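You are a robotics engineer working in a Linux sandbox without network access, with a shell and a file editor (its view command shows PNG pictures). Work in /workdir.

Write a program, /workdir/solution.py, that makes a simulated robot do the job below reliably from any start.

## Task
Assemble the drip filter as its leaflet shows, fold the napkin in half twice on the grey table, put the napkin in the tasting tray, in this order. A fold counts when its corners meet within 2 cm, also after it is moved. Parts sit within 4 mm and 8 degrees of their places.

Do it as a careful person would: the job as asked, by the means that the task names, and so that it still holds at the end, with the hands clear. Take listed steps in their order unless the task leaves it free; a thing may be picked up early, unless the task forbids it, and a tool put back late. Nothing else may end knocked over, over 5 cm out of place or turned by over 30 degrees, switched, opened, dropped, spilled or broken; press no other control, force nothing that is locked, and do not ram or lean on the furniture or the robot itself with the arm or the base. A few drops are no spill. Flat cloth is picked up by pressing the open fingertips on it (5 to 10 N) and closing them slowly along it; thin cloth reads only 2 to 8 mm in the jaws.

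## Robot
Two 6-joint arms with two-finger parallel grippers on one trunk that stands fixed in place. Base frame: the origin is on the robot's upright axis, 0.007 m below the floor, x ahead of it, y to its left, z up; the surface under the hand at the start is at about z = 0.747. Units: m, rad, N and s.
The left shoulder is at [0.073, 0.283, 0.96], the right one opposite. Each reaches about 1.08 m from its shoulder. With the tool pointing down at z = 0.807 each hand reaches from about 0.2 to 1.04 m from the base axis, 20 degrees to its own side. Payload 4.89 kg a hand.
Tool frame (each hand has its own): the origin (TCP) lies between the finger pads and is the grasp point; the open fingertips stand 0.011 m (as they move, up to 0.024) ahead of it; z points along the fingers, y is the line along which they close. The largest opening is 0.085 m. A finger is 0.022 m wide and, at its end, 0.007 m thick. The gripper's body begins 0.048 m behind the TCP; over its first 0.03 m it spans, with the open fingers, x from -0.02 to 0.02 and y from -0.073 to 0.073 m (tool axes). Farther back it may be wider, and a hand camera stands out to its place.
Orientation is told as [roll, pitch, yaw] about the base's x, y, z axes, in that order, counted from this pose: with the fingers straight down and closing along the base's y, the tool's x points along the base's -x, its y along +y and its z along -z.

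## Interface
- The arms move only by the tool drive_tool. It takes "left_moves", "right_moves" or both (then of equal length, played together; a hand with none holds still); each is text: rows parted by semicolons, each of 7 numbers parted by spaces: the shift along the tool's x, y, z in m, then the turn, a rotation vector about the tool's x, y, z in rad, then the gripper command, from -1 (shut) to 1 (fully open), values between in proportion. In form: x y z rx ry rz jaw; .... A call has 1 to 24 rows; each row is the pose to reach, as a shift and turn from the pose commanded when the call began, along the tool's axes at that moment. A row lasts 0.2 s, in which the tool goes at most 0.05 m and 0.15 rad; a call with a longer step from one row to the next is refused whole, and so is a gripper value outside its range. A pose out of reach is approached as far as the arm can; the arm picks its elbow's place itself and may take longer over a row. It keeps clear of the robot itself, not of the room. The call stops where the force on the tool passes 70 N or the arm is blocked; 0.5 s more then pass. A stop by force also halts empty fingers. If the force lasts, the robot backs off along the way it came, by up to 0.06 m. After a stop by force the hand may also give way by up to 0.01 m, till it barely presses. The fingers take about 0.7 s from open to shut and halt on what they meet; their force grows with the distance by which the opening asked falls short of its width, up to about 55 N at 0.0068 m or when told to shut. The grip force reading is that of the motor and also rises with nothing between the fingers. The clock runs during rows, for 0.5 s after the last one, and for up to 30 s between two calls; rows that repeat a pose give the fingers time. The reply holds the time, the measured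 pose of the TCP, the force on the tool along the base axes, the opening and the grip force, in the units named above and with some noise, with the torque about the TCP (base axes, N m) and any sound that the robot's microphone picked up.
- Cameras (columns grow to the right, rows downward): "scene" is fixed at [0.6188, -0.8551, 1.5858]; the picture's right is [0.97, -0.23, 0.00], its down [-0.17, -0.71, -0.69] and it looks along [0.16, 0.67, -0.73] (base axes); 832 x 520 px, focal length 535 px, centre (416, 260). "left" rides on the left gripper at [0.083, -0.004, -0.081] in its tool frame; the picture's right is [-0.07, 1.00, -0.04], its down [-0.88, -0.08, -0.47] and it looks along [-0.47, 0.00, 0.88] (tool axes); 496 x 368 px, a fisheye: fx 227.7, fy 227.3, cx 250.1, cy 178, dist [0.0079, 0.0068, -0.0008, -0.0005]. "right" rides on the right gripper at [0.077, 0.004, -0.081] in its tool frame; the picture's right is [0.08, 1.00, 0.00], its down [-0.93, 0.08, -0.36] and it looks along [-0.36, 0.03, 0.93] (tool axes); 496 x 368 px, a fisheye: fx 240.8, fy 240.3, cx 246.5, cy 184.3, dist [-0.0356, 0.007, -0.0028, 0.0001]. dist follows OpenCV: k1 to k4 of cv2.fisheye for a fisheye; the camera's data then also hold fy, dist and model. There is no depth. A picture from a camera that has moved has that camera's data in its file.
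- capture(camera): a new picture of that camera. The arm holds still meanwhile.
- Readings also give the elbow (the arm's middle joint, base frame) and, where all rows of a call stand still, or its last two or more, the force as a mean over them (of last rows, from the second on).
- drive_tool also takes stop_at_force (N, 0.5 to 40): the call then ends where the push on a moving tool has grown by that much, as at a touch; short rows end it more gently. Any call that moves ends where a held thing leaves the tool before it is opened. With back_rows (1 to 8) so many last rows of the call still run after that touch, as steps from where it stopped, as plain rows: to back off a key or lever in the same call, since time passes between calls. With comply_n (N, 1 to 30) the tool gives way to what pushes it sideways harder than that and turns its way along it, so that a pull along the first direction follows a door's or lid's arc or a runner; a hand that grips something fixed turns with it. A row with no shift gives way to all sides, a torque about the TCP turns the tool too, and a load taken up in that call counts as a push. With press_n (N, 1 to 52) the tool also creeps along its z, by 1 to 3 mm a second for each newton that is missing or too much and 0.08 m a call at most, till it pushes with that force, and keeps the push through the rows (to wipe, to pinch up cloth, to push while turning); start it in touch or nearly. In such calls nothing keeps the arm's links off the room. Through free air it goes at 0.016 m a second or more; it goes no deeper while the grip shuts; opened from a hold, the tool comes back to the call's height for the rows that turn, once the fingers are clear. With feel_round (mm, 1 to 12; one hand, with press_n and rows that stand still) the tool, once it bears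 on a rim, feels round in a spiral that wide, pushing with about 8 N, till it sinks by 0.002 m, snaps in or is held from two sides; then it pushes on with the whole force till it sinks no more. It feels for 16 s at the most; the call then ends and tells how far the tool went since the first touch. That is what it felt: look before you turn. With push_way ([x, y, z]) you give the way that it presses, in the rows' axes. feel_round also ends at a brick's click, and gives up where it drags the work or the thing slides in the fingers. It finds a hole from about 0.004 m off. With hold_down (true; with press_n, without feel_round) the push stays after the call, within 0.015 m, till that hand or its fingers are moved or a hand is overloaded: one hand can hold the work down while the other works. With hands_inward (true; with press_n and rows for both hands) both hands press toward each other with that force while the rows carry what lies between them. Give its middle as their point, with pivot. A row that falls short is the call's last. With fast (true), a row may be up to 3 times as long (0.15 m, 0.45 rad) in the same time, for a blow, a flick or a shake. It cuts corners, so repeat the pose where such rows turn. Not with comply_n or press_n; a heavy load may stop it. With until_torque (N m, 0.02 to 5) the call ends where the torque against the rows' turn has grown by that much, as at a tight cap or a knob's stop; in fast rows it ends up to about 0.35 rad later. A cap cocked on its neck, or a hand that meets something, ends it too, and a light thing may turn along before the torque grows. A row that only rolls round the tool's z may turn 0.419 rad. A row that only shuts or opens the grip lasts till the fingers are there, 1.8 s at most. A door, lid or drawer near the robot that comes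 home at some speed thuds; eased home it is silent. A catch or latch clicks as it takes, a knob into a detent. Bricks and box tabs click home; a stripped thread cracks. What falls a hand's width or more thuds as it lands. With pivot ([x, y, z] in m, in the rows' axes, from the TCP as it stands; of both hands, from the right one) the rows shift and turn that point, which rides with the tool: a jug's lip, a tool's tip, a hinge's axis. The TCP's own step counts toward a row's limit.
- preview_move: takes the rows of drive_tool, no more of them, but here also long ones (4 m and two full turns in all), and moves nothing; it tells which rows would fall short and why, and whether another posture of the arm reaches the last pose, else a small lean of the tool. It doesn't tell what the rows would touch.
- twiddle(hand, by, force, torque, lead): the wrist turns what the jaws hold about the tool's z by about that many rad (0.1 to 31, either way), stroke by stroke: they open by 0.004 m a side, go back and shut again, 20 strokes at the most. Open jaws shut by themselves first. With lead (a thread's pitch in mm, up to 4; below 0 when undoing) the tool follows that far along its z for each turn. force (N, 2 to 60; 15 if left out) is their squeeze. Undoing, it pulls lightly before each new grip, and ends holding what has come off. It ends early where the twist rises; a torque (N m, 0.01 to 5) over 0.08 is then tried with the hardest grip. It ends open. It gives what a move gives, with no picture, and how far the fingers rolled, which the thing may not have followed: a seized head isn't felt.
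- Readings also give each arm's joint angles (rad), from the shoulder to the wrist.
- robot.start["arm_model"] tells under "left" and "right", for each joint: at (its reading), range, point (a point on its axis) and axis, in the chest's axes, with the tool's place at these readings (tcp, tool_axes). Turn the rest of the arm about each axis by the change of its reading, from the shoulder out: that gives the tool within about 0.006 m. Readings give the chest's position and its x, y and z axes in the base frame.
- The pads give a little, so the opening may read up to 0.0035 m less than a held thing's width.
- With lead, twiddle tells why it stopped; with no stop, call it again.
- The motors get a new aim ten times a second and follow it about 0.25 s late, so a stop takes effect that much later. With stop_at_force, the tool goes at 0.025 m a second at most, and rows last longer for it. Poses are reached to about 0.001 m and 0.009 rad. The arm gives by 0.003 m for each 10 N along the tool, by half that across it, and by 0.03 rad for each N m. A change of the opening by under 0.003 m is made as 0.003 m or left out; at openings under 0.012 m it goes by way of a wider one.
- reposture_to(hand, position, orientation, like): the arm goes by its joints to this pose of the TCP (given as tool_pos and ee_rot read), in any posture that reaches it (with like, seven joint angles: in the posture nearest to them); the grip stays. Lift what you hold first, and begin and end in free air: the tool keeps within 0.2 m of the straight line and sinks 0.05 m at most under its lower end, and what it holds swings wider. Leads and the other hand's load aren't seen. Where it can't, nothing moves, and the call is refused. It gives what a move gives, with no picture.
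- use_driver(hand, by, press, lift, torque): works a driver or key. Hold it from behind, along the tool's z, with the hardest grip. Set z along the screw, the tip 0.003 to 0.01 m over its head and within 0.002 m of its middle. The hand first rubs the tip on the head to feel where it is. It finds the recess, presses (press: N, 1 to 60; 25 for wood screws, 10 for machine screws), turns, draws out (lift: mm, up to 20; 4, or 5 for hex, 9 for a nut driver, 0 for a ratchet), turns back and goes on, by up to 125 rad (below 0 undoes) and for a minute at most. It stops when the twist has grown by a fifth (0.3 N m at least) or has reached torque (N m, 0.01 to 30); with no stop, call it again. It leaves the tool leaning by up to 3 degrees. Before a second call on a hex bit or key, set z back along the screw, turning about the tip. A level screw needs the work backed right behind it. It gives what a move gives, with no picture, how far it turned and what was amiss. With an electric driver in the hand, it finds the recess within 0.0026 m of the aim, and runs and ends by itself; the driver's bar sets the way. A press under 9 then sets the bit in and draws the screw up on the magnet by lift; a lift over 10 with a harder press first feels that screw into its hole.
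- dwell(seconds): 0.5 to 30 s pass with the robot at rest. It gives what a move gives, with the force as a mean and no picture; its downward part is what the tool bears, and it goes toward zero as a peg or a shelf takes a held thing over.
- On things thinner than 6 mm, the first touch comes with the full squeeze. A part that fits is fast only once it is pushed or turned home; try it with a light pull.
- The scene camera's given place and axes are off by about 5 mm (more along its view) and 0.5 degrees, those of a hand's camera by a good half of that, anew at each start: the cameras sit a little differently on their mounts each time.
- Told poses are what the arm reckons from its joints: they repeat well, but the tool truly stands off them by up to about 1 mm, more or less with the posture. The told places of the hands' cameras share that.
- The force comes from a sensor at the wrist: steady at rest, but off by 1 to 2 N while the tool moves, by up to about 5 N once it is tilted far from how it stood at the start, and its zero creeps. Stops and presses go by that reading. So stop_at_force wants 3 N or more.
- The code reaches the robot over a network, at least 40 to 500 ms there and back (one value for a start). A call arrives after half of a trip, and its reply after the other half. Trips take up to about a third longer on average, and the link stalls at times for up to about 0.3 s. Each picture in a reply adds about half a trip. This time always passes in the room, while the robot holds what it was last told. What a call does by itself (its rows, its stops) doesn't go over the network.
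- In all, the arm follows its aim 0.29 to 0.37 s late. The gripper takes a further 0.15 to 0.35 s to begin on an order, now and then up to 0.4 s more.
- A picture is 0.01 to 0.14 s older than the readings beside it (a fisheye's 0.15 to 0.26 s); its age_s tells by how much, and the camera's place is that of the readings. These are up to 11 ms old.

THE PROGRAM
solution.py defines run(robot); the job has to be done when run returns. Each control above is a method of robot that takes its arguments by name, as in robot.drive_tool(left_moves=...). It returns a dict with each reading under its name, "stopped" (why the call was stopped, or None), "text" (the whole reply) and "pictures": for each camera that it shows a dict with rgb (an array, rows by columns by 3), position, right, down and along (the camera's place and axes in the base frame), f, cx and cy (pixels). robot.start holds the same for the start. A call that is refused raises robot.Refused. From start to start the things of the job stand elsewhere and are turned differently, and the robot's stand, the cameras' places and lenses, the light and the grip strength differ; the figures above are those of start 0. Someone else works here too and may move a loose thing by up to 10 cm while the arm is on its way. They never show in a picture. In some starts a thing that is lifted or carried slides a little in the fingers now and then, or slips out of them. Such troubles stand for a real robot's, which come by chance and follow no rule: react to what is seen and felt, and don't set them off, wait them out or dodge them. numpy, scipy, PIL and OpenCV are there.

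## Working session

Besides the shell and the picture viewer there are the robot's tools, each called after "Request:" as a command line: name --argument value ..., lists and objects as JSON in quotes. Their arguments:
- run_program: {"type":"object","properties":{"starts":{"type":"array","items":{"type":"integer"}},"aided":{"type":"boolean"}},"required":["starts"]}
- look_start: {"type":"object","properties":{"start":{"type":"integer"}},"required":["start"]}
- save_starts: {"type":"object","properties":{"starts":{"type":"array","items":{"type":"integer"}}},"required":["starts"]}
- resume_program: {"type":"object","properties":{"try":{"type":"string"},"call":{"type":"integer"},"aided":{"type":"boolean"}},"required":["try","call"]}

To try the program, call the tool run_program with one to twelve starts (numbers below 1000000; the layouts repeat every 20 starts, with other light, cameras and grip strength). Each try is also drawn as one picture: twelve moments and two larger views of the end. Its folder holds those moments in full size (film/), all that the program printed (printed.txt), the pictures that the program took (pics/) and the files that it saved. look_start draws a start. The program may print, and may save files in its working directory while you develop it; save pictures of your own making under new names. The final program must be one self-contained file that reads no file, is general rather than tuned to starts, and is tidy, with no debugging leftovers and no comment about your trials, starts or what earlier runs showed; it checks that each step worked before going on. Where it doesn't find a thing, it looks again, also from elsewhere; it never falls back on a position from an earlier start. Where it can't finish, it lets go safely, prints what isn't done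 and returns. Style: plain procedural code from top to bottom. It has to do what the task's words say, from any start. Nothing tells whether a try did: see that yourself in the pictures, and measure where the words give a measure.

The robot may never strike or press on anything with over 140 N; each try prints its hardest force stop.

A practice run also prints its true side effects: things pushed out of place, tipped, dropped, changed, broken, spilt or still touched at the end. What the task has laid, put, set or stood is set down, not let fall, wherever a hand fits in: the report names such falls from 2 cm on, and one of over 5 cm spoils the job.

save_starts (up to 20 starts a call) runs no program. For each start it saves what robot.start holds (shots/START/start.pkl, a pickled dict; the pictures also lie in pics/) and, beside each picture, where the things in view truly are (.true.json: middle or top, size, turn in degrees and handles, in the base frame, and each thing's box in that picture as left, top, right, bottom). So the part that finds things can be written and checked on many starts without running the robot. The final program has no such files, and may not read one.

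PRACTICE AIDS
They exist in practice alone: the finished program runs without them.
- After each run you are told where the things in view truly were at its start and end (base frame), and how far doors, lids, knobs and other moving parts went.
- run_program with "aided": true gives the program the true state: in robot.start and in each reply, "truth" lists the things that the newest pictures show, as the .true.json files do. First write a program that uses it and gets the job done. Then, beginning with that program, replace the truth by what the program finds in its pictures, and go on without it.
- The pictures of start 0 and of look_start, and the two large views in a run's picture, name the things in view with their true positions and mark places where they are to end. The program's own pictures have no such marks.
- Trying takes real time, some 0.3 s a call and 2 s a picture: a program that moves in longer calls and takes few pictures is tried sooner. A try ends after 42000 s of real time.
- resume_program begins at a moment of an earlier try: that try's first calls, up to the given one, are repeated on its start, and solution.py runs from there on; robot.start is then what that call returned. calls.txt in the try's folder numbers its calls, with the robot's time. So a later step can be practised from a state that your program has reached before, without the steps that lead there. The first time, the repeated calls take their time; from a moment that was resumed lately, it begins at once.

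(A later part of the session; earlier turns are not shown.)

```bash
cd /workdir && ls && wc -l src/*.py dev/*.py && cat build.sh
```

```text
__pycache__
build.sh
dev
pics
runs
shots
solution.py
src
start0
tmp
   55 src/00_head.py
  201 src/10_motion.py
  326 src/20_vision.py
  304 src/30_assembly.py
   91 src/40_napkin.py
  283 src/45_fold.py
   12 src/50_main.py
  143 dev/base0.py
   69 dev/cl.py
    7 dev/data.py
   24 dev/e1.py
   27 dev/e2.py
   42 dev/e3.py
   18 dev/e4.py
   36 dev/e5.py
   27 dev/e6.py
   29 dev/e7.py
    7 dev/e8.py
   12 dev/e9.py
   13 dev/mont.py
   12 dev/nv.py
   29 dev/off.py
   11 dev/show.py
   14 dev/slides.py
    6 dev/snaps.py
    3 dev/stack.py
  112 dev/tail.py
 1913 total
#!/bin/bash
# ./build.sh [dev [experiment.py]]
cd /workdir
cat src/*.py > solution.py
[ -n "$1" ] && cat dev/tail.py >> solution.py
[ -n "$2" ] && cat $2 >> solution.py
python3 -m py_compile solution.py
```

```bash
cd /workdir && cat src/00_head.py src/10_motion.py
```

```text
"""Build the drip filter, fold the napkin twice, lay it in the tray.

Once the grey table is found, all places are in its frame: the origin is its front left corner,
x goes into its depth, y to the left (so the top lies at negative y) and z up from the top.
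"""
from itertools import permutations, product

import cv2
import numpy as np
from scipy.ndimage import gaussian_filter1d, maximum_filter1d
from scipy.optimize import least_squares
from scipy.spatial.transform import Rotation

HANDS = ("left", "right")
UP = np.array([0.0, 0.0, 1.0])
FINGERS_DOWN = np.diag([-1.0, 1.0, -1.0])
WIDE_OPEN = 0.085

world = {}  # the robot, its newest readings and what has been found out so far


def need(condition, complaint):
    """Give up the job with this complaint unless the condition holds."""
    if not condition:
        raise RuntimeError(complaint)


def length(v):
    return np.linalg.norm(v, axis=-1)


def unit(v):
    return np.asarray(v, float) / np.maximum(length(v), 1e-9)[..., None]


def at(xy, z):
    return np.array([xy[0], xy[1], z], float)


def heading(angle):
    return np.stack([np.cos(angle), np.sin(angle)], -1)


def bearing(v):
    return np.arctan2(v[1], v[0])


def wrap(angle):
    return (angle + np.pi) % (2 * np.pi) - np.pi


def first(items):
    return items[0]


# ---------------------------------------------------------------- the arms

def to_table(point):
    return (np.asarray(point, float) - world["origin"]) @ world["axes"]


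def tool_pose(hand):
    reply = world["reply"]
    turn = Rotation.from_euler("xyz", reply[hand + "_ee_rot"]).as_matrix() @ FINGERS_DOWN
    return to_table(reply[hand + "_tool_pos"]), world["axes"].T @ turn


def finger_gap(hand):
    return world["reply"][hand + "_finger_gap"]


def attitude(yaw, lean=0.0):
    """Tool axes with level jaws; the fingers lean toward the yaw, the camera rides behind them."""
    return Rotation.from_euler("yz", [-lean, yaw]).as_matrix() @ FINGERS_DOWN


def tips_ahead(gap):
    """How far the fingertips stand ahead of the TCP at this opening."""
    return np.sqrt(0.057 ** 2 - (gap / 2 - 0.005) ** 2) - 0.0325


def shoulder(hand):
    return to_table(world["shoulders"][hand])


def arm_shape(hand, place, axes):
    """The arm's wrist, knuckle, forearm end and elbow, its spare reach and its last joint's angle."""
    side = 1.0 if hand == "left" else -1.0
    root = shoulder(hand)
    wrist = place - 0.242 * axes[:, 2]
    swing = bearing(wrist - root) + side * np.arcsin(min(1.0, 0.134 / length((wrist - root)[:2])))
    across = at(heading(swing + np.pi / 2), 0)
    link = unit(np.cross(across, axes[:, 2])) * -1
    knuckle = wrist - 0.1 * link
    forearm = knuckle + side * 0.134 * across
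    span = length(forearm - root)
    line = (forearm - root) / span
    along = min(0.425, (0.425 ** 2 - 0.392 ** 2 + span ** 2) / (2 * span))
    elbow = root + along * line + np.sqrt(0.425 ** 2 - along ** 2) * np.cross(line, across)
    spin = np.arctan2(np.cross(link, axes[:, 0]) @ axes[:, 2], -link @ axes[:, 0])
    return (wrist, knuckle, forearm, elbow), 0.817 - span, spin


def reaches(hand, place, axes):
    _, spare, spin = arm_shape(hand, place, axes)
    return spare > 0.012 and abs(spin) < 2.95


def arm_balls(hand, place, axes, gap):
    """Rows of centre and radius of balls that cover the hand, its camera and the forearm."""
    local = [(0, 0, -0.09, 0.042), (0, 0, -0.14, 0.045), (0, 0, -0.19, 0.045),
             (0.088, 0, -0.095, 0.034), (-0.055, 0, -0.13, 0.035)]
    for side in (1, -1):
        local += [(0, side * (gap / 2 + 0.002), tips_ahead(gap) - 0.011, 0.011),
                  (0, side * (gap / 2 + 0.011), -0.02, 0.016), (0, side * (gap / 4 + 0.033), -0.055, 0.022)]
    local = np.array(local)
    (wrist, knuckle, forearm, elbow), _, _ = arm_shape(hand, place, axes)
    arm = [(*wrist, 0.06), (*knuckle, 0.055), (*(knuckle + forearm) / 2, 0.045), (*forearm, 0.055)]
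    arm += [(*(forearm + t * (elbow - forearm)), 0.05) for t in (0.2, 0.4, 0.6, 0.8)]
    return np.vstack([np.c_[place + local[:, :3] @ axes.T, local[:, 3]], arm])


def room_beside(balls, xy, radius, top):
    """The least distance from these balls to an upright cylinder on the table."""
    return np.min(np.hypot(np.maximum(length(balls[:, :2] - xy) - radius, 0), np.maximum(balls[:, 2] - top, 0))
                  - balls[:, 3])


def room_left(balls, ignore=()):
    """The least distance from these balls to the things on the table, the leaflet and the next table's things."""
    x, y, z, radii = balls.T
    foot, inward = world["leaflet"]
    gaps = [np.hypot(np.maximum(0.02 - y, 0), np.maximum(z - 0.07, 0)),
            np.hypot(np.maximum(0.22 - y, 0), np.maximum(z - 0.16, 0)) + np.maximum(0.15 - x, 0),
            np.max([0.35 * z - 0.94 * (balls[:, :2] - foot) @ inward, z - 0.3, -0.63 - y], 0),
            np.where(radii > 0.03, z, 1.0)]
    return min([np.min(gaps - radii)] + [room_beside(balls, *thing) for name, thing in world["things"].items()
                                         if name not in ignore])


def send_rows(rows, **options):
    """Drive the hands through rows of (place, axes, gap)."""
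    moves = {}
    for hand, poses in rows.items():
        origin, frame = tool_pose(hand)
        moves[hand + "_moves"] = "; ".join(
            " ".join("%.5f" % v for v in (*((place - origin) @ frame),
                                          *Rotation.from_matrix(frame.T @ axes).as_rotvec(),
                                          np.clip(2 * gap / WIDE_OPEN - 1, -1, 1)))
            for place, axes, gap in poses)
        world["jaws"][hand] = poses[-1][2]
    world["reply"] = world["robot"].drive_tool(**moves, **options)
    return world["reply"]["stopped"]


def between(hand, start, end, share):
    """The pose this share of the way; the last joint turns the way round that its range allows."""
    place = start[0] + share * (end[0] - start[0])
    z = unit(start[1][:, 2] + share * (end[1][:, 2] - start[1][:, 2]))
    x = unit(start[1][:, 0] - z * (z @ start[1][:, 0]))
    axes = np.stack([x, np.cross(z, x), z], 1)
    spin = (1 - share) * arm_shape(hand, *start[:2])[2] + share * arm_shape(hand, *end[:2])[2]
    axes = axes @ Rotation.from_euler("z", arm_shape(hand, place, axes)[2] - spin).as_matrix()
    return place, axes, start[2] + share * (end[2] - start[2])


def travel(ways, step=0.045, **options):
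    """Move the hands together through their lists of (place, axes, gap); None keeps a value."""
    now = {hand: (*tool_pose(hand), world["jaws"][hand]) for hand in ways}
    rows = {hand: [] for hand in ways}
    for stage in zip(*ways.values()):
        goal = {hand: [old if new is None else new for old, new in zip(now[hand], pose)]
                for hand, pose in zip(ways, stage)}
        count = 1
        for hand in ways:
            turn = np.hypot(length(goal[hand][1][:, 2] - now[hand][1][:, 2]) * 1.2,
                            arm_shape(hand, *goal[hand][:2])[2] - arm_shape(hand, *now[hand][:2])[2])
            shift = length(goal[hand][0] - now[hand][0])
            count = max(count, int(np.ceil(max(shift / step, (turn + 2.5 * shift) / 0.135))))
        for hand in ways:
            rows[hand] += [between(hand, now[hand], goal[hand], (i + 1) / count) for i in range(count)]
        now = goal
    total = len(rows[hand])
    for chunk in np.array_split(np.arange(total), -(-total // 22)):
        stopped = send_rows({hand: [rows[hand][i] for i in chunk] for hand in ways}, **options)
        if stopped:
            return stopped
    return None


def move(hand, place=None, axes=None, gap=None, **options):
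    return travel({hand: [(place, axes, gap)]}, **options)


def feel_down(hand, place):
    """Sink till something is touched at or up to 5 mm under this place. Tells how far above it that was."""
    for _ in range(3):
        before = tool_pose(hand)[0][2]
        move(hand, place - 0.005 * UP, stop_at_force=3.5, step=0.003)
        height = tool_pose(hand)[0][2]
        if height < place[2] + 0.0015 or height > before - 0.0006:
            break
    return height - place[2]


def work_fingers(hand, gap):
    """Open or close to this gap while the fingertips stay where they are."""
    place, axes = tool_pose(hand)
    now = finger_gap(hand)
    gaps = np.linspace(now, gap, max(2, int(abs(gap - now) / 0.004) + 1))[1:]
    send_rows({hand: [(place + axes[:, 2] * (tips_ahead(now) - tips_ahead(g)), axes, g) for g in gaps]})


def pull_into_reach(hand, place, axes):
    """The place, drawn toward the shoulder as far as the arm needs."""
    place = np.array(place, float)
    while arm_shape(hand, place, axes)[1] < 0.015:
        place[:2] += 0.005 * unit((shoulder(hand) - place)[:2])
    return place


def fly(hand, place, axes, gap=None, load=np.zeros((0, 4))):
    """Go to a pose over everything in between. A load (balls in the tool frame) is carried slowly and low."""
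    start, end = (*tool_pose(hand), world["jaws"][hand]), (place, axes, world["jaws"][hand] if gap is None else gap)
    count = 2 + int(length((place - start[0])[:2]) / 0.02 + length(axes[:, 0] - start[1][:, 0]) / 0.2)
    poses = [between(hand, start, end, share) for share in np.linspace(0, 1, count)]
    lowest = max(min(start[0][2], place[2]), 0 if len(load) or count < 4 else 0.125)
    heights = []
    for xy, frame, jaws in poses:
        options = []
        for height in np.arange(lowest, max(lowest + 0.01, 0.3), 0.012):
            point = pull_into_reach(hand, at(xy, height), frame)
            room = room_left(np.vstack([arm_balls(hand, point, frame, jaws), np.c_[point + load[:, :3] @ frame.T, load[:, 3]]]))
            options.append((room - 0.1 * height, height))
            if room > (0.006 if len(load) else 0.015):
                break
        heights.append(max(options)[1])
    heights = maximum_filter1d([start[0][2], *heights, place[2]], 3)[1:-1]
    heights = np.minimum(np.maximum.accumulate(heights), np.maximum.accumulate(heights[::-1])[::-1])
    way = [(pull_into_reach(hand, at(xy, height), frame), frame, jaws) for (xy, frame, jaws), height in zip(poses, heights)]
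    bends = [pose for pose, bend in zip(way, np.r_[1, np.diff(heights, 2), 1]) if bend]
    stopped = travel({hand: bends + [end]}, step=0.028 if len(load) else 0.045)
    need(len(load) or length(tool_pose(hand)[0] - place) < 0.02, "the %s arm was held up: %s" % (hand, stopped))


def park(hand):
    """Draw the hand back beside the table's front, out of the other one's way."""
    place = to_table(world["shoulders"][hand] * (1, 1.15, 1) + (0.4, 0, 0.1))
    if length(tool_pose(hand)[0] - place) > 0.02:
        fly(hand, place, world["axes"].T @ attitude(0), WIDE_OPEN)


def other(hand):
    return HANDS[hand == "left"]
```

```bash
cd /workdir && cat src/40_napkin.py src/45_fold.py src/50_main.py
```

```text
# ---------------------------------------------------------------- seeing the napkin

def napkin_view(picture, low=(-0.05, -0.8), high=(0.5, -0.05), step=0.0015):
    """The napkin on a level grid: where it lies, how bright its stripes are there, and what is in view."""
    grid = level_grid(low, high, step, 0.002)
    view, seen = tint_view(picture, grid)
    red = blur(view @ (1, -1, 0), 0.8)
    core = largest_patch(morph(morph(seen & (red > 0.36), cv2.MORPH_CLOSE, int(0.014 / step) | 1), cv2.MORPH_OPEN, 5))
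    level = np.median(red[core]) if core.any() else 1.0
    body = seen & (red > 0.5 * level) & morph(core, cv2.MORPH_DILATE, int(0.012 / step) | 1)
    cloth = largest_patch(morph(body, cv2.MORPH_CLOSE, int(0.024 / step) | 1))
    green = np.where(cloth, view[..., 1], np.median(view[..., 1][core]) if core.any() else 0)
    stripes = cv2.morphologyEx(blur(green, 0.8), cv2.MORPH_TOPHAT, np.ones((int(0.02 / step),) * 2))
    seen[[0, -1]] = seen[:, [0, -1]] = False
    return dict(grid=grid, step=step, cloth=cloth, seen=seen, stripes=stripes * np.clip(1 - red / level, 0, 1))


def read_off(sheet, layer, points):
    """A layer of a napkin view at these points of the table."""
    return sample(np.float32(sheet[layer]), ((points - sheet["grid"][0, 0, :2]) / sheet["step"])[..., ::-1])


def outline(sheet):
    """The napkin's outline as points 1 mm apart."""
    rim = max(cv2.findContours(np.uint8(sheet["cloth"]), cv2.RETR_EXTERNAL, cv2.CHAIN_APPROX_NONE)[0], key=len)[:, 0]
    points = gaussian_filter1d(sheet["grid"][rim[:, 1], rim[:, 0], :2], 1.0, 0, mode="wrap")
    run = np.r_[0, np.cumsum(length(np.diff(points, axis=0)))]
    return np.stack([np.interp(np.arange(0, run[-1], 0.001), run, points[:, k]) for k in (0, 1)], 1)


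def find_corners(sheet):
    """The outline's corners in turn: tip, the two sides' directions, and how much each looks like one of the napkin's own.

    Those are square, and a stripe runs beside one of their sides, a sixth of the napkin's length away.
    """
    if sheet["cloth"].sum() < 500:
        return []
    points, corners = outline(sheet), []
    sharpness = (unit(np.roll(points, 25, 0) - points) * unit(np.roll(points, -25, 0) - points)).sum(1)
    for i in np.flatnonzero((sharpness > -0.75) & (sharpness == maximum_filter1d(sharpness, 41, mode="wrap"))):
        sides = [points[(i + way * np.arange(6, 42)) % len(points)] for way in (-1, 1)]
        ways = np.array([unit(side[18:].mean(0) - side[:18].mean(0)) for side in sides])
        if np.linalg.det(ways) > -0.2 or read_off(sheet, "seen", points[i] + 0.008 * ROUND[::6, :2]).min() < 1:
            continue
        tip = sides[0].mean(0) + ways[0] * np.linalg.solve(ways.T, sides[1].mean(0) - sides[0].mean(0))[0]
        tip = tip if length(tip - points[i]) < 0.008 else points[i]
        marks = []
        for across, along in (ways, ways[::-1]):
            patch = tip + np.arange(0.01, 0.09, 0.001)[:, None, None] * across + np.arange(0.006, 0.045, 0.003)[:, None] * along
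            stripes = np.minimum(read_off(sheet, "stripes", patch) / 0.25, 1)
            marks.append(stripes[34:52].max(0).mean() - stripes[:27].max(0).mean() - 0.5 * stripes[60:].max(0).mean())
        square = np.exp(-(ways[0] @ ways[1] / 0.4) ** 2)
        corners.append(dict(tip=tip, ways=ways, run=0.001 * i, own=square * (0.3 + 0.7 * max(*marks, 0)), stripe=np.argmax(marks)))
    return corners


def square_corner(sheet, outward, reach=0.1):
    """The right angle that best fits the outline where it sticks out farthest this way, and how well it does."""
    points = outline(sheet)
    points = points[read_off(sheet, "seen", points[:, None] + 0.004 * ROUND[::9, :2]).min(1) == 1]
    tip = points[np.argmax(points @ heading(outward))]
    points = points[length(points - tip) < reach]

    def misfit(values):
        return ((points - values[:2]) @ heading(values[2] + np.pi * np.array([0.75, -0.75])).T).min(1)

    fit = least_squares(misfit, (*tip, outward), loss="soft_l1", f_scale=0.001, x_scale=(1, 1, 20))
    return dict(tip=fit.x[:2], ways=heading(fit.x[2] + np.pi * np.array([0.75, -0.75])), own=np.mean(abs(fit.fun) < 0.005))


def side_length(sheet, ways):
    """The square napkin's side: three times the spacing of its stripes, which run along one of these ways."""
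    matches = 0
    for way in ways:
        profile = np.histogram(sheet["grid"][..., :2] @ way, 2000, (-1, 1), weights=sheet["stripes"])[0]
        profile = gaussian_filter1d(profile, 3) - gaussian_filter1d(profile, 20)
        matches += np.array([profile[lag:] @ profile[:-lag] for lag in range(85, 130)])
    return 0.003 * (85 + matches.argmax())


def open_edge(sheet):
    """The two near corners, if the napkin lies open with a straight edge toward the robot."""
    left, right = (square_corner(sheet, side * 0.75 * np.pi) for side in (1, -1))
    line = right["tip"] - left["tip"]
    straight = min(left["ways"][0] @ unit(line), -right["ways"][1] @ unit(line)) > 0.98
    print("edge %.3f side %.3f" % (length(line), side_length(sheet, left["ways"])), straight, left["own"], right["own"])
    if straight and min(left["own"], right["own"]) > 0.7 and sheet["cloth"].sum() * sheet["step"] ** 2 > 0.062:
        return left, right
    return None


# ---------------------------------------------------------------- handling the napkin

PINCH = {1: 0.032, 2: 0.042, 4: 0.055}  # how wide the fingers start, by the number of layers
LANE = -0.42


def fingertips(hand):
    place, axes = tool_pose(hand)
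    return place + axes[:, 2] * tips_ahead(finger_gap(hand))


def tips_at(point, axes, gap=0.0):
    """The TCP's place with the lowest edge of the fingertips at this point."""
    return point - axes[:, 2] * tips_ahead(gap) + UP * (0.011 * abs(axes[2, 0]) + (gap / 2 + 0.007) * abs(axes[2, 1]))


def has_cloth(hand):
    return world["jaws"][hand] == 0 and finger_gap(hand) > 0.0006


def see_napkin():
    """A view of the whole napkin from above."""
    for view in (((0.25, -0.46), 0.32, 0.0), ((0.15, -0.5), 0.32, 1.5), ((0.2, -0.3), 0.32, 1.5)):
        sheet = napkin_view(view_from("right", *view))
        if sheet["cloth"].sum() > 4000:
            return sheet
    need(False, "the napkin isn't to be seen")


def pinch_place(sheet, tip, axes, gap):
    """The place nearest to a corner's tip where both open fingertips bear on cloth."""
    places = level_grid(tip - 0.07, tip + 0.07, 0.0015)[..., :2].reshape(-1, 2)
    across = unit(axes[:2, 1])
    soles = np.array([side * (gap / 2 + 0.008) * across + end * 0.011 * across[::-1] * (1, -1) for side in (1, -1) for end in (1, -1)])
    points = places[:, None] + soles
    off_cloth = (1 - read_off(sheet, "cloth", points)) * read_off(sheet, "seen", points) + (points[..., 0] < 0.003)
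    return places[np.argmin(length(places - tip) + (off_cloth > 0.5).sum(1))]


def pinch_options(hand, sheet, corner, toward, strict=1.0):
    """The best ways to pinch up a corner with the jaws about across this direction: cost, axes and the arm's balls."""
    yaw = bearing(max(corner["ways"], key=lambda way: way @ toward)) if corner["own"] > 0.5 else bearing(toward)
    options = []
    for turn in np.arange(-1.6, 1.7, 0.2):
        xy = pinch_place(sheet, corner["tip"], attitude(yaw + turn), PINCH[2])
        for lean in np.arange(-0.8, 0.9, 0.1):
            axes = attitude(yaw + turn, lean)
            if all(reaches(hand, tips_at(at(xy, z), axes), axes) for z in (0, 0.07)):
                balls = arm_balls(hand, tips_at(at(xy, 0.003), axes), axes, PINCH[2])
                if room_left(balls) > 0.004:
                    options.append((lean ** 2 + 0.3 * abs(lean) + 0.5 * strict * abs(turn), axes, balls))
    return sorted(options, key=first)[:25]


def plan_pair(sheet, left, right, strict=1.0):
    """The cost of pinching up these corners with the left and right hand, and each hand's corner and axes."""
    line = right["tip"] - left["tip"]
    best = (np.inf, None)
    for (left_cost, left_axes, a), (right_cost, right_axes, b) in product(
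            pinch_options("left", sheet, left, line, strict), pinch_options("right", sheet, right, -line, strict)):
        if np.min(length(a[:, None, :3] - b[:, :3]) - a[:, 3:] - b[:, 3]) > 0.015:
            best = min(best, (left_cost + right_cost, dict(right=(right, right_axes), left=(left, left_axes))), key=first)
    return best


def pinch(hand, xy, axes, gap):
    """Pinch up the cloth there; if it stays down, try wider and harder. Tells whether it is held."""
    for gap, force in ((gap, 8), (gap + 0.006, 10)):
        move(hand, tips_at(at(xy, 0.03), axes, gap), axes, gap)
        move(hand, tips_at(at(xy, 0.012), axes, gap))
        feel_down(hand, tips_at(at(xy, 0.001), axes, gap))
        place, now = tool_pose(hand)
        if send_rows({hand: [(place, now, g) for g in np.linspace(gap, 0, 8)]}, press_n=force, push_way=list(-now[2])):
            move(hand, gap=0.0)
        print(hand, "pinch", xy, "%.1f" % (1000 * finger_gap(hand)))
        if has_cloth(hand):
            return True
        travel({hand: [(place + 0.02 * UP, None, 0.01), (None, None, gap)]})
    return False


def pinch_corners(sheet, plan, gap):
    """Pinch each hand's corner after a closer look, since the cloth may have shifted. Tells whether all are held."""
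    for hand, (corner, axes) in plan.items():
        xy = pinch_place(sheet, corner["tip"], axes, gap)
        fly(hand, pull_into_reach(hand, tips_at(at(xy, 0.09), axes), axes), axes, gap)
        close = napkin_view(look(hand), xy - 0.13, xy + 0.13, 0.001)
        points = close["grid"][close["cloth"] & (length(close["grid"][..., :2] - corner["tip"]) < 0.05)][:, :2]
        if len(points) < 300:
            return False
        tip = points[np.argmin(points @ corner["ways"].sum(0))]
        print("closer", 1000 * (tip - corner["tip"]))
        if length(tip - corner["tip"]) > 0.045 or not pinch(hand, pinch_place(close, tip, axes, gap), axes, gap):
            return False
    return True


def turned(axes, angle):
    return Rotation.from_euler("z", angle).as_matrix() @ axes


def cloth_pose(hand, point, upright):
    """The pose with the shut fingertips at this point, tilted outward as far as the arm's reach asks."""
    hinge = at(heading(bearing(point - shoulder(hand)) - np.pi / 2), 0)
    for tilt in np.arange(0, 0.85, 0.04):
        axes = Rotation.from_rotvec(tilt * hinge).as_matrix() @ upright
        if arm_shape(hand, tips_at(point, axes), axes)[1] > 0.015:
            break
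    return pull_into_reach(hand, tips_at(point, axes), axes), axes, None


def edge_poses(hold, middle, width, turn=0.0):
    """Poses of the hands that hold an edge of this width, turned by so much from along the table's front."""
    half = at(heading(turn + np.pi / 2), 0) * width / 2
    return {hand: cloth_pose(hand, middle + (half if hand == "left" else -half), turned(axes, turn)) for hand, axes in hold.items()}


def carry_edge(hold, stages, **options):
    """Take the held edge through stages of (middle, width, turn). Tells whether all hands still hold it."""
    poses = [edge_poses(hold, *stage) for stage in stages]
    if all(map(has_cloth, hold)):
        travel({hand: [pose[hand] for pose in poses] for hand in hold}, **options)
    return all(map(has_cloth, hold))


def drop_cloth(hands):
    """Lower what these hands hold to the table, open them and rise."""
    travel({hand: [(tool_pose(hand)[0] - UP * max(fingertips(hand)[2] - 0.015, 0) * has_cloth(hand), None, None)] for hand in hands})
    travel({hand: [(None, None, 0.015), (None, None, 0.03)] for hand in hands})
    travel({hand: [(pull_into_reach(hand, tool_pose(hand)[0] + 0.09 * UP, tool_pose(hand)[1]), None, None)] for hand in hands}, step=0.02)


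def smooth_out(hand, outward, gap):
    """Let a pinch go on the table: the inner finger pins the cloth while the outer one strokes the ridge flat."""
    place, axes = tool_pose(hand)
    feel_down(hand, place - UP * fingertips(hand)[2])
    place, axes = tool_pose(hand)
    rows = [(place + at(outward * g / 2, 0) + axes[:, 2] * (tips_ahead(0) - tips_ahead(g)), axes, g) for g in np.linspace(0.004, gap, 9)]
    send_rows({hand: rows}, press_n=2, push_way=list(-axes[2]))
    move(hand, tool_pose(hand)[0] + 0.03 * UP, step=0.01)


def lift_edge(plan, neatly):
    """Lift the held corners over the table's front and draw them taut. Tells the hands' axes and their distance."""
    tips = np.array([fingertips(hand) for hand in HANDS if hand in plan])
    middle, width = tips.mean(0), length(tips[0] - tips[-1])
    turn = wrap(bearing(tips[-1] - tips[0]) + np.pi / 2) if width else 0.0
    hold = {hand: turned(axes, -turn) for hand, (_, axes) in plan.items()}
    for hand in () if neatly else hold:
        inward = -np.pi / 2 if hand == "left" else np.pi / 2
        twist = np.clip(wrap(bearing(hold[hand][:, 1]) - np.pi / 2 - inward), -1.2, 1.2)
        hold[hand] = turned(attitude(0, 0.3 * (0 < width < 0.22)), inward) @ turned(np.eye(3), -twist)
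    goal = np.array([0.03, LANE, 0.33])
    carry_edge(hold, [(at(middle, 0.06), width, turn)] + [
        (at(middle, 0.2) * (1 - share) + share * goal, width, turn * (1 - share)) for share in np.linspace(0, 1, 4)], step=0.035)
    if width and not neatly and carry_edge(hold, [(goal, width - 0.012)]):
        carry_edge(hold, [(goal, 0.4)], stop_at_force=3, step=0.012)
        print("stretch %.3f -> %.3f" % (width, length(fingertips("left") - fingertips("right"))))
        width = length(fingertips("left") - fingertips("right")) - 0.015
    return hold, width


def drape(hold, width, hanging):
    """Draw the hanging cloth over the table's front edge, which smooths it, till its lower end lies on the top."""
    far = next((x for x in np.arange(min(hanging, 0.36), 0.15, -0.01) if all(
        pose[1][:, 2] @ hold[hand][:, 2] > 0.85 and room_left(arm_balls(hand, *pose[:2], 0.03)) > 0.01
        for z in (0.03, 0.15) for hand, pose in edge_poses(hold, (x, LANE, z), width).items())), 0.15)
    end = np.array([far, LANE, min(0.03 + (hanging - far) / 0.45, 0.25)])
    print("drape", end)
    carry_edge(hold, [((-0.05, LANE, 0.33), width), ((-0.05, LANE, 0.12), width), ((0.04, LANE, 0.05), width)])
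    return carry_edge(hold, [((far - 0.04, LANE, 0.03), width), (end, width)], step=0.028)


def worth(corner):
    """How likely a corner of the outline is at or near one of the napkin's own: sharp ones often are."""
    return max(corner["own"], min(corner["ways"][0] @ corner["ways"][1] + 0.1, 0.5))


def choose_corners(sheet, two):
    """The corners to take next: two that seem to end one edge if there are such, else the most likely one."""
    corners, round_trip = [c for c in find_corners(sheet) if c["tip"][0] > 0], 0.001 * len(outline(sheet))
    pairs = []
    for a, b in permutations(corners, 2) if two else ():
        chord, arc = length(a["tip"] - b["tip"]), round_trip / 2 - abs(abs(b["run"] - a["run"]) - round_trip / 2)
        merit = worth(a) + worth(b) + 4 * min(chord, 0.66 - chord) - 5 * max(arc - 0.36, 0) - (a["tip"][0] + b["tip"][0]) / 2
        if chord > 0.15 and merit > 1.0 and (b["tip"] - a["tip"])[1] < 0.4 * chord:
            pairs.append((merit, (a, b)))
    options = []
    for merit, pair in sorted(pairs, key=first)[-5:]:
        cost, plan = plan_pair(sheet, *pair)
        options.append((2 + merit - 0.2 * cost, plan))
    for corner, hand in product(sorted(corners, key=worth)[-3:], HANDS):
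        for cost, axes, _ in pinch_options(hand, sheet, corner, np.array([0.5, -1 if hand == "left" else 1]))[:1]:
            options.append((worth(corner) - 0.2 * cost, {hand: (corner, axes)}))
    need(options and max(options, key=first)[0] > -np.inf, "no corner of the napkin is in reach")
    return max(options, key=first)[1]


def fold_back(hold, width, gap):
    """Lay the held corners back onto those at the draped cloth's near end. Tells whether these were fit for it."""
    carry_edge(hold, [((0.22, LANE, 0.12), width)], step=0.025)
    ends = [square_corner(napkin_view(look(hand), (-0.02, -0.75), (0.2, -0.15), 0.001), side * 0.75 * np.pi, 0.07)
            for hand, side in zip(HANDS, (1, -1))]
    line = ends[1]["tip"] - ends[0]["tip"]
    print("ends", [(e["tip"], round(e["own"], 2)) for e in ends], width)
    if min(end["own"] for end in ends) < 0.6 or abs(length(line) - width - 0.03) > 0.025:
        return False
    turn = wrap(bearing(line) + np.pi / 2)
    middle = ends[0]["tip"] + line / 2 + (gap + 0.006) * heading(turn)
    if not carry_edge(hold, [(at(middle + 0.04 * heading(turn), 0.075), width, turn), (at(middle, 0.045), width, turn),
                             (at(middle, 0.04), width, turn), (at(middle, 0.01), width, turn)], step=0.012):
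        return False
    snap('down', 'right', True)
    for hand in HANDS:
        print(fingertips(hand))
        smooth_out(hand, -heading(turn), gap + 0.008)
    snap('ironed', 'right', True)
    return True


def fold_once():
    """Open the napkin out by its corners, time and again, till an edge hangs straight; then fold it in half."""
    for _ in range(6):
        sheet = see_napkin()
        edge = open_edge(sheet)
        whole = edge and length(edge[0]["tip"] - edge[1]["tip"]) > side_length(sheet, edge[0]["ways"]) - 0.02
        plan = plan_pair(sheet, *edge, 6)[1] if whole else choose_corners(sheet, not edge)
        print("area %.3f" % (sheet["cloth"].sum() * sheet["step"] ** 2), [(h, c["tip"], round(c["own"], 2)) for h, (c, _) in plan.items()])
        folded = False
        if pinch_corners(sheet, plan, PINCH[1]):
            hold, width = lift_edge(plan, whole)
            folded = drape(hold, width, np.hypot(0.31, max(0.28 - width, 0))) and whole and fold_back(hold, width, PINCH[1])
        drop_cloth([hand for hand in plan if world["jaws"][hand] < 0.05])
        if folded:
            return see_napkin()


def fold_twice(sheet):
    plan = plan_pair(sheet, square_corner(sheet, 0.25 * np.pi), square_corner(sheet, 0.75 * np.pi), 6)[1]
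    if pinch_corners(sheet, plan, PINCH[2]):
        hold, width = lift_edge(plan, True)
        drape(hold, width, 0.29) and fold_back(hold, width, PINCH[2])
    drop_cloth(list(plan))
    return see_napkin()


def nosing(yaw, tilt):
    """Tool axes with one finger over the other, tilted from straight down toward this yaw."""
    return Rotation.from_euler("yz", [-tilt, yaw]).as_matrix() @ attitude(np.pi / 2)


def put_in_tray(sheet):
    hand = "right"
    left, right = (square_corner(sheet, angle * np.pi)["tip"] for angle in (0.75, -0.75))
    turn, edge = wrap(bearing(right - left) + np.pi / 2), (left + right) / 2
    axes = attitude(turn)
    place = tips_at(at(edge + 0.05 * heading(turn), 0.003), axes, WIDE_OPEN)
    fly(hand, place + 0.03 * UP, axes, WIDE_OPEN)
    feel_down(hand, place)
    move(hand, at((0.02, edge[1]), tool_pose(hand)[0][2]), attitude(0), step=0.006, press_n=2.5)
    move(hand, tool_pose(hand)[0] + 0.07 * UP)
    snap('slid', 'right')
    level = nosing(0, np.pi / 2)
    travel({hand: [(np.array([-0.09, edge[1], 0.1]), level, 0.07), (np.array([-0.09, edge[1], -0.005]), None, None)]})
    move(hand, np.array([-0.007 - tips_ahead(0.07), edge[1], 0.0]))
    snap('before', 'right')
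    work_fingers(hand, 0.0)
    move(hand, gap=0.0)
    snap('shut', 'right'); print(finger_gap(hand), world["reply"]["right_wrist_force"])
    travel({hand: [(np.array([-0.035, edge[1], 0.04]), None, None), cloth_pose(hand, np.array([0.02, edge[1], 0.19]), nosing(0, 0.5))]}, step=0.02)
    snap('high'); snap('high', 'right')
    middle, yaw, size = world["tray"]
    for ahead, z, tilt in ((size / 2 + 0.02, 0.2, 0.5), (size / 2 + 0.02, 0.15, 0.5), (0.03, 0.07, 0.75), (-0.055, 0.04, 0.75), (-0.06, 0.018, 0.75)):
        move(hand, *cloth_pose(hand, at(middle + ahead * heading(yaw), z), nosing(yaw, tilt)), step=0.02)
        if z < 0.1: snap('lay')
    place, axes = tool_pose(hand)
    move(hand, place + 0.008 * UP, gap=0.022)
    move(hand, place + 0.01 * UP - 0.07 * axes[:, 2], step=0.01)
    snap('off')
    view_from("right", (0.22, -0.8), 0.27, 0.0)
    snap('end', 'right')


# ---------------------------------------------------------------- the job

def run(robot):
    start = robot.start
    world.clear()
    world.update(robot=robot, reply=start, origin=np.array([0, 0, 0.745]), axes=np.eye(3), scale=1.0,
                 jaws={hand: start[hand + "_finger_gap"] for hand in HANDS},
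                 shoulders={hand: np.add(start["arm_model"][hand]["point"][0], start["chest position"]) for hand in HANDS},
                 mounts={hand: np.zeros(6) for hand in HANDS}, things={}, feet={}, stacked=[], missed=[],
                 leaflet=(np.array([0.42, 0.0]), np.array([1.0, 0.0])))
    survey()
    assemble()
```

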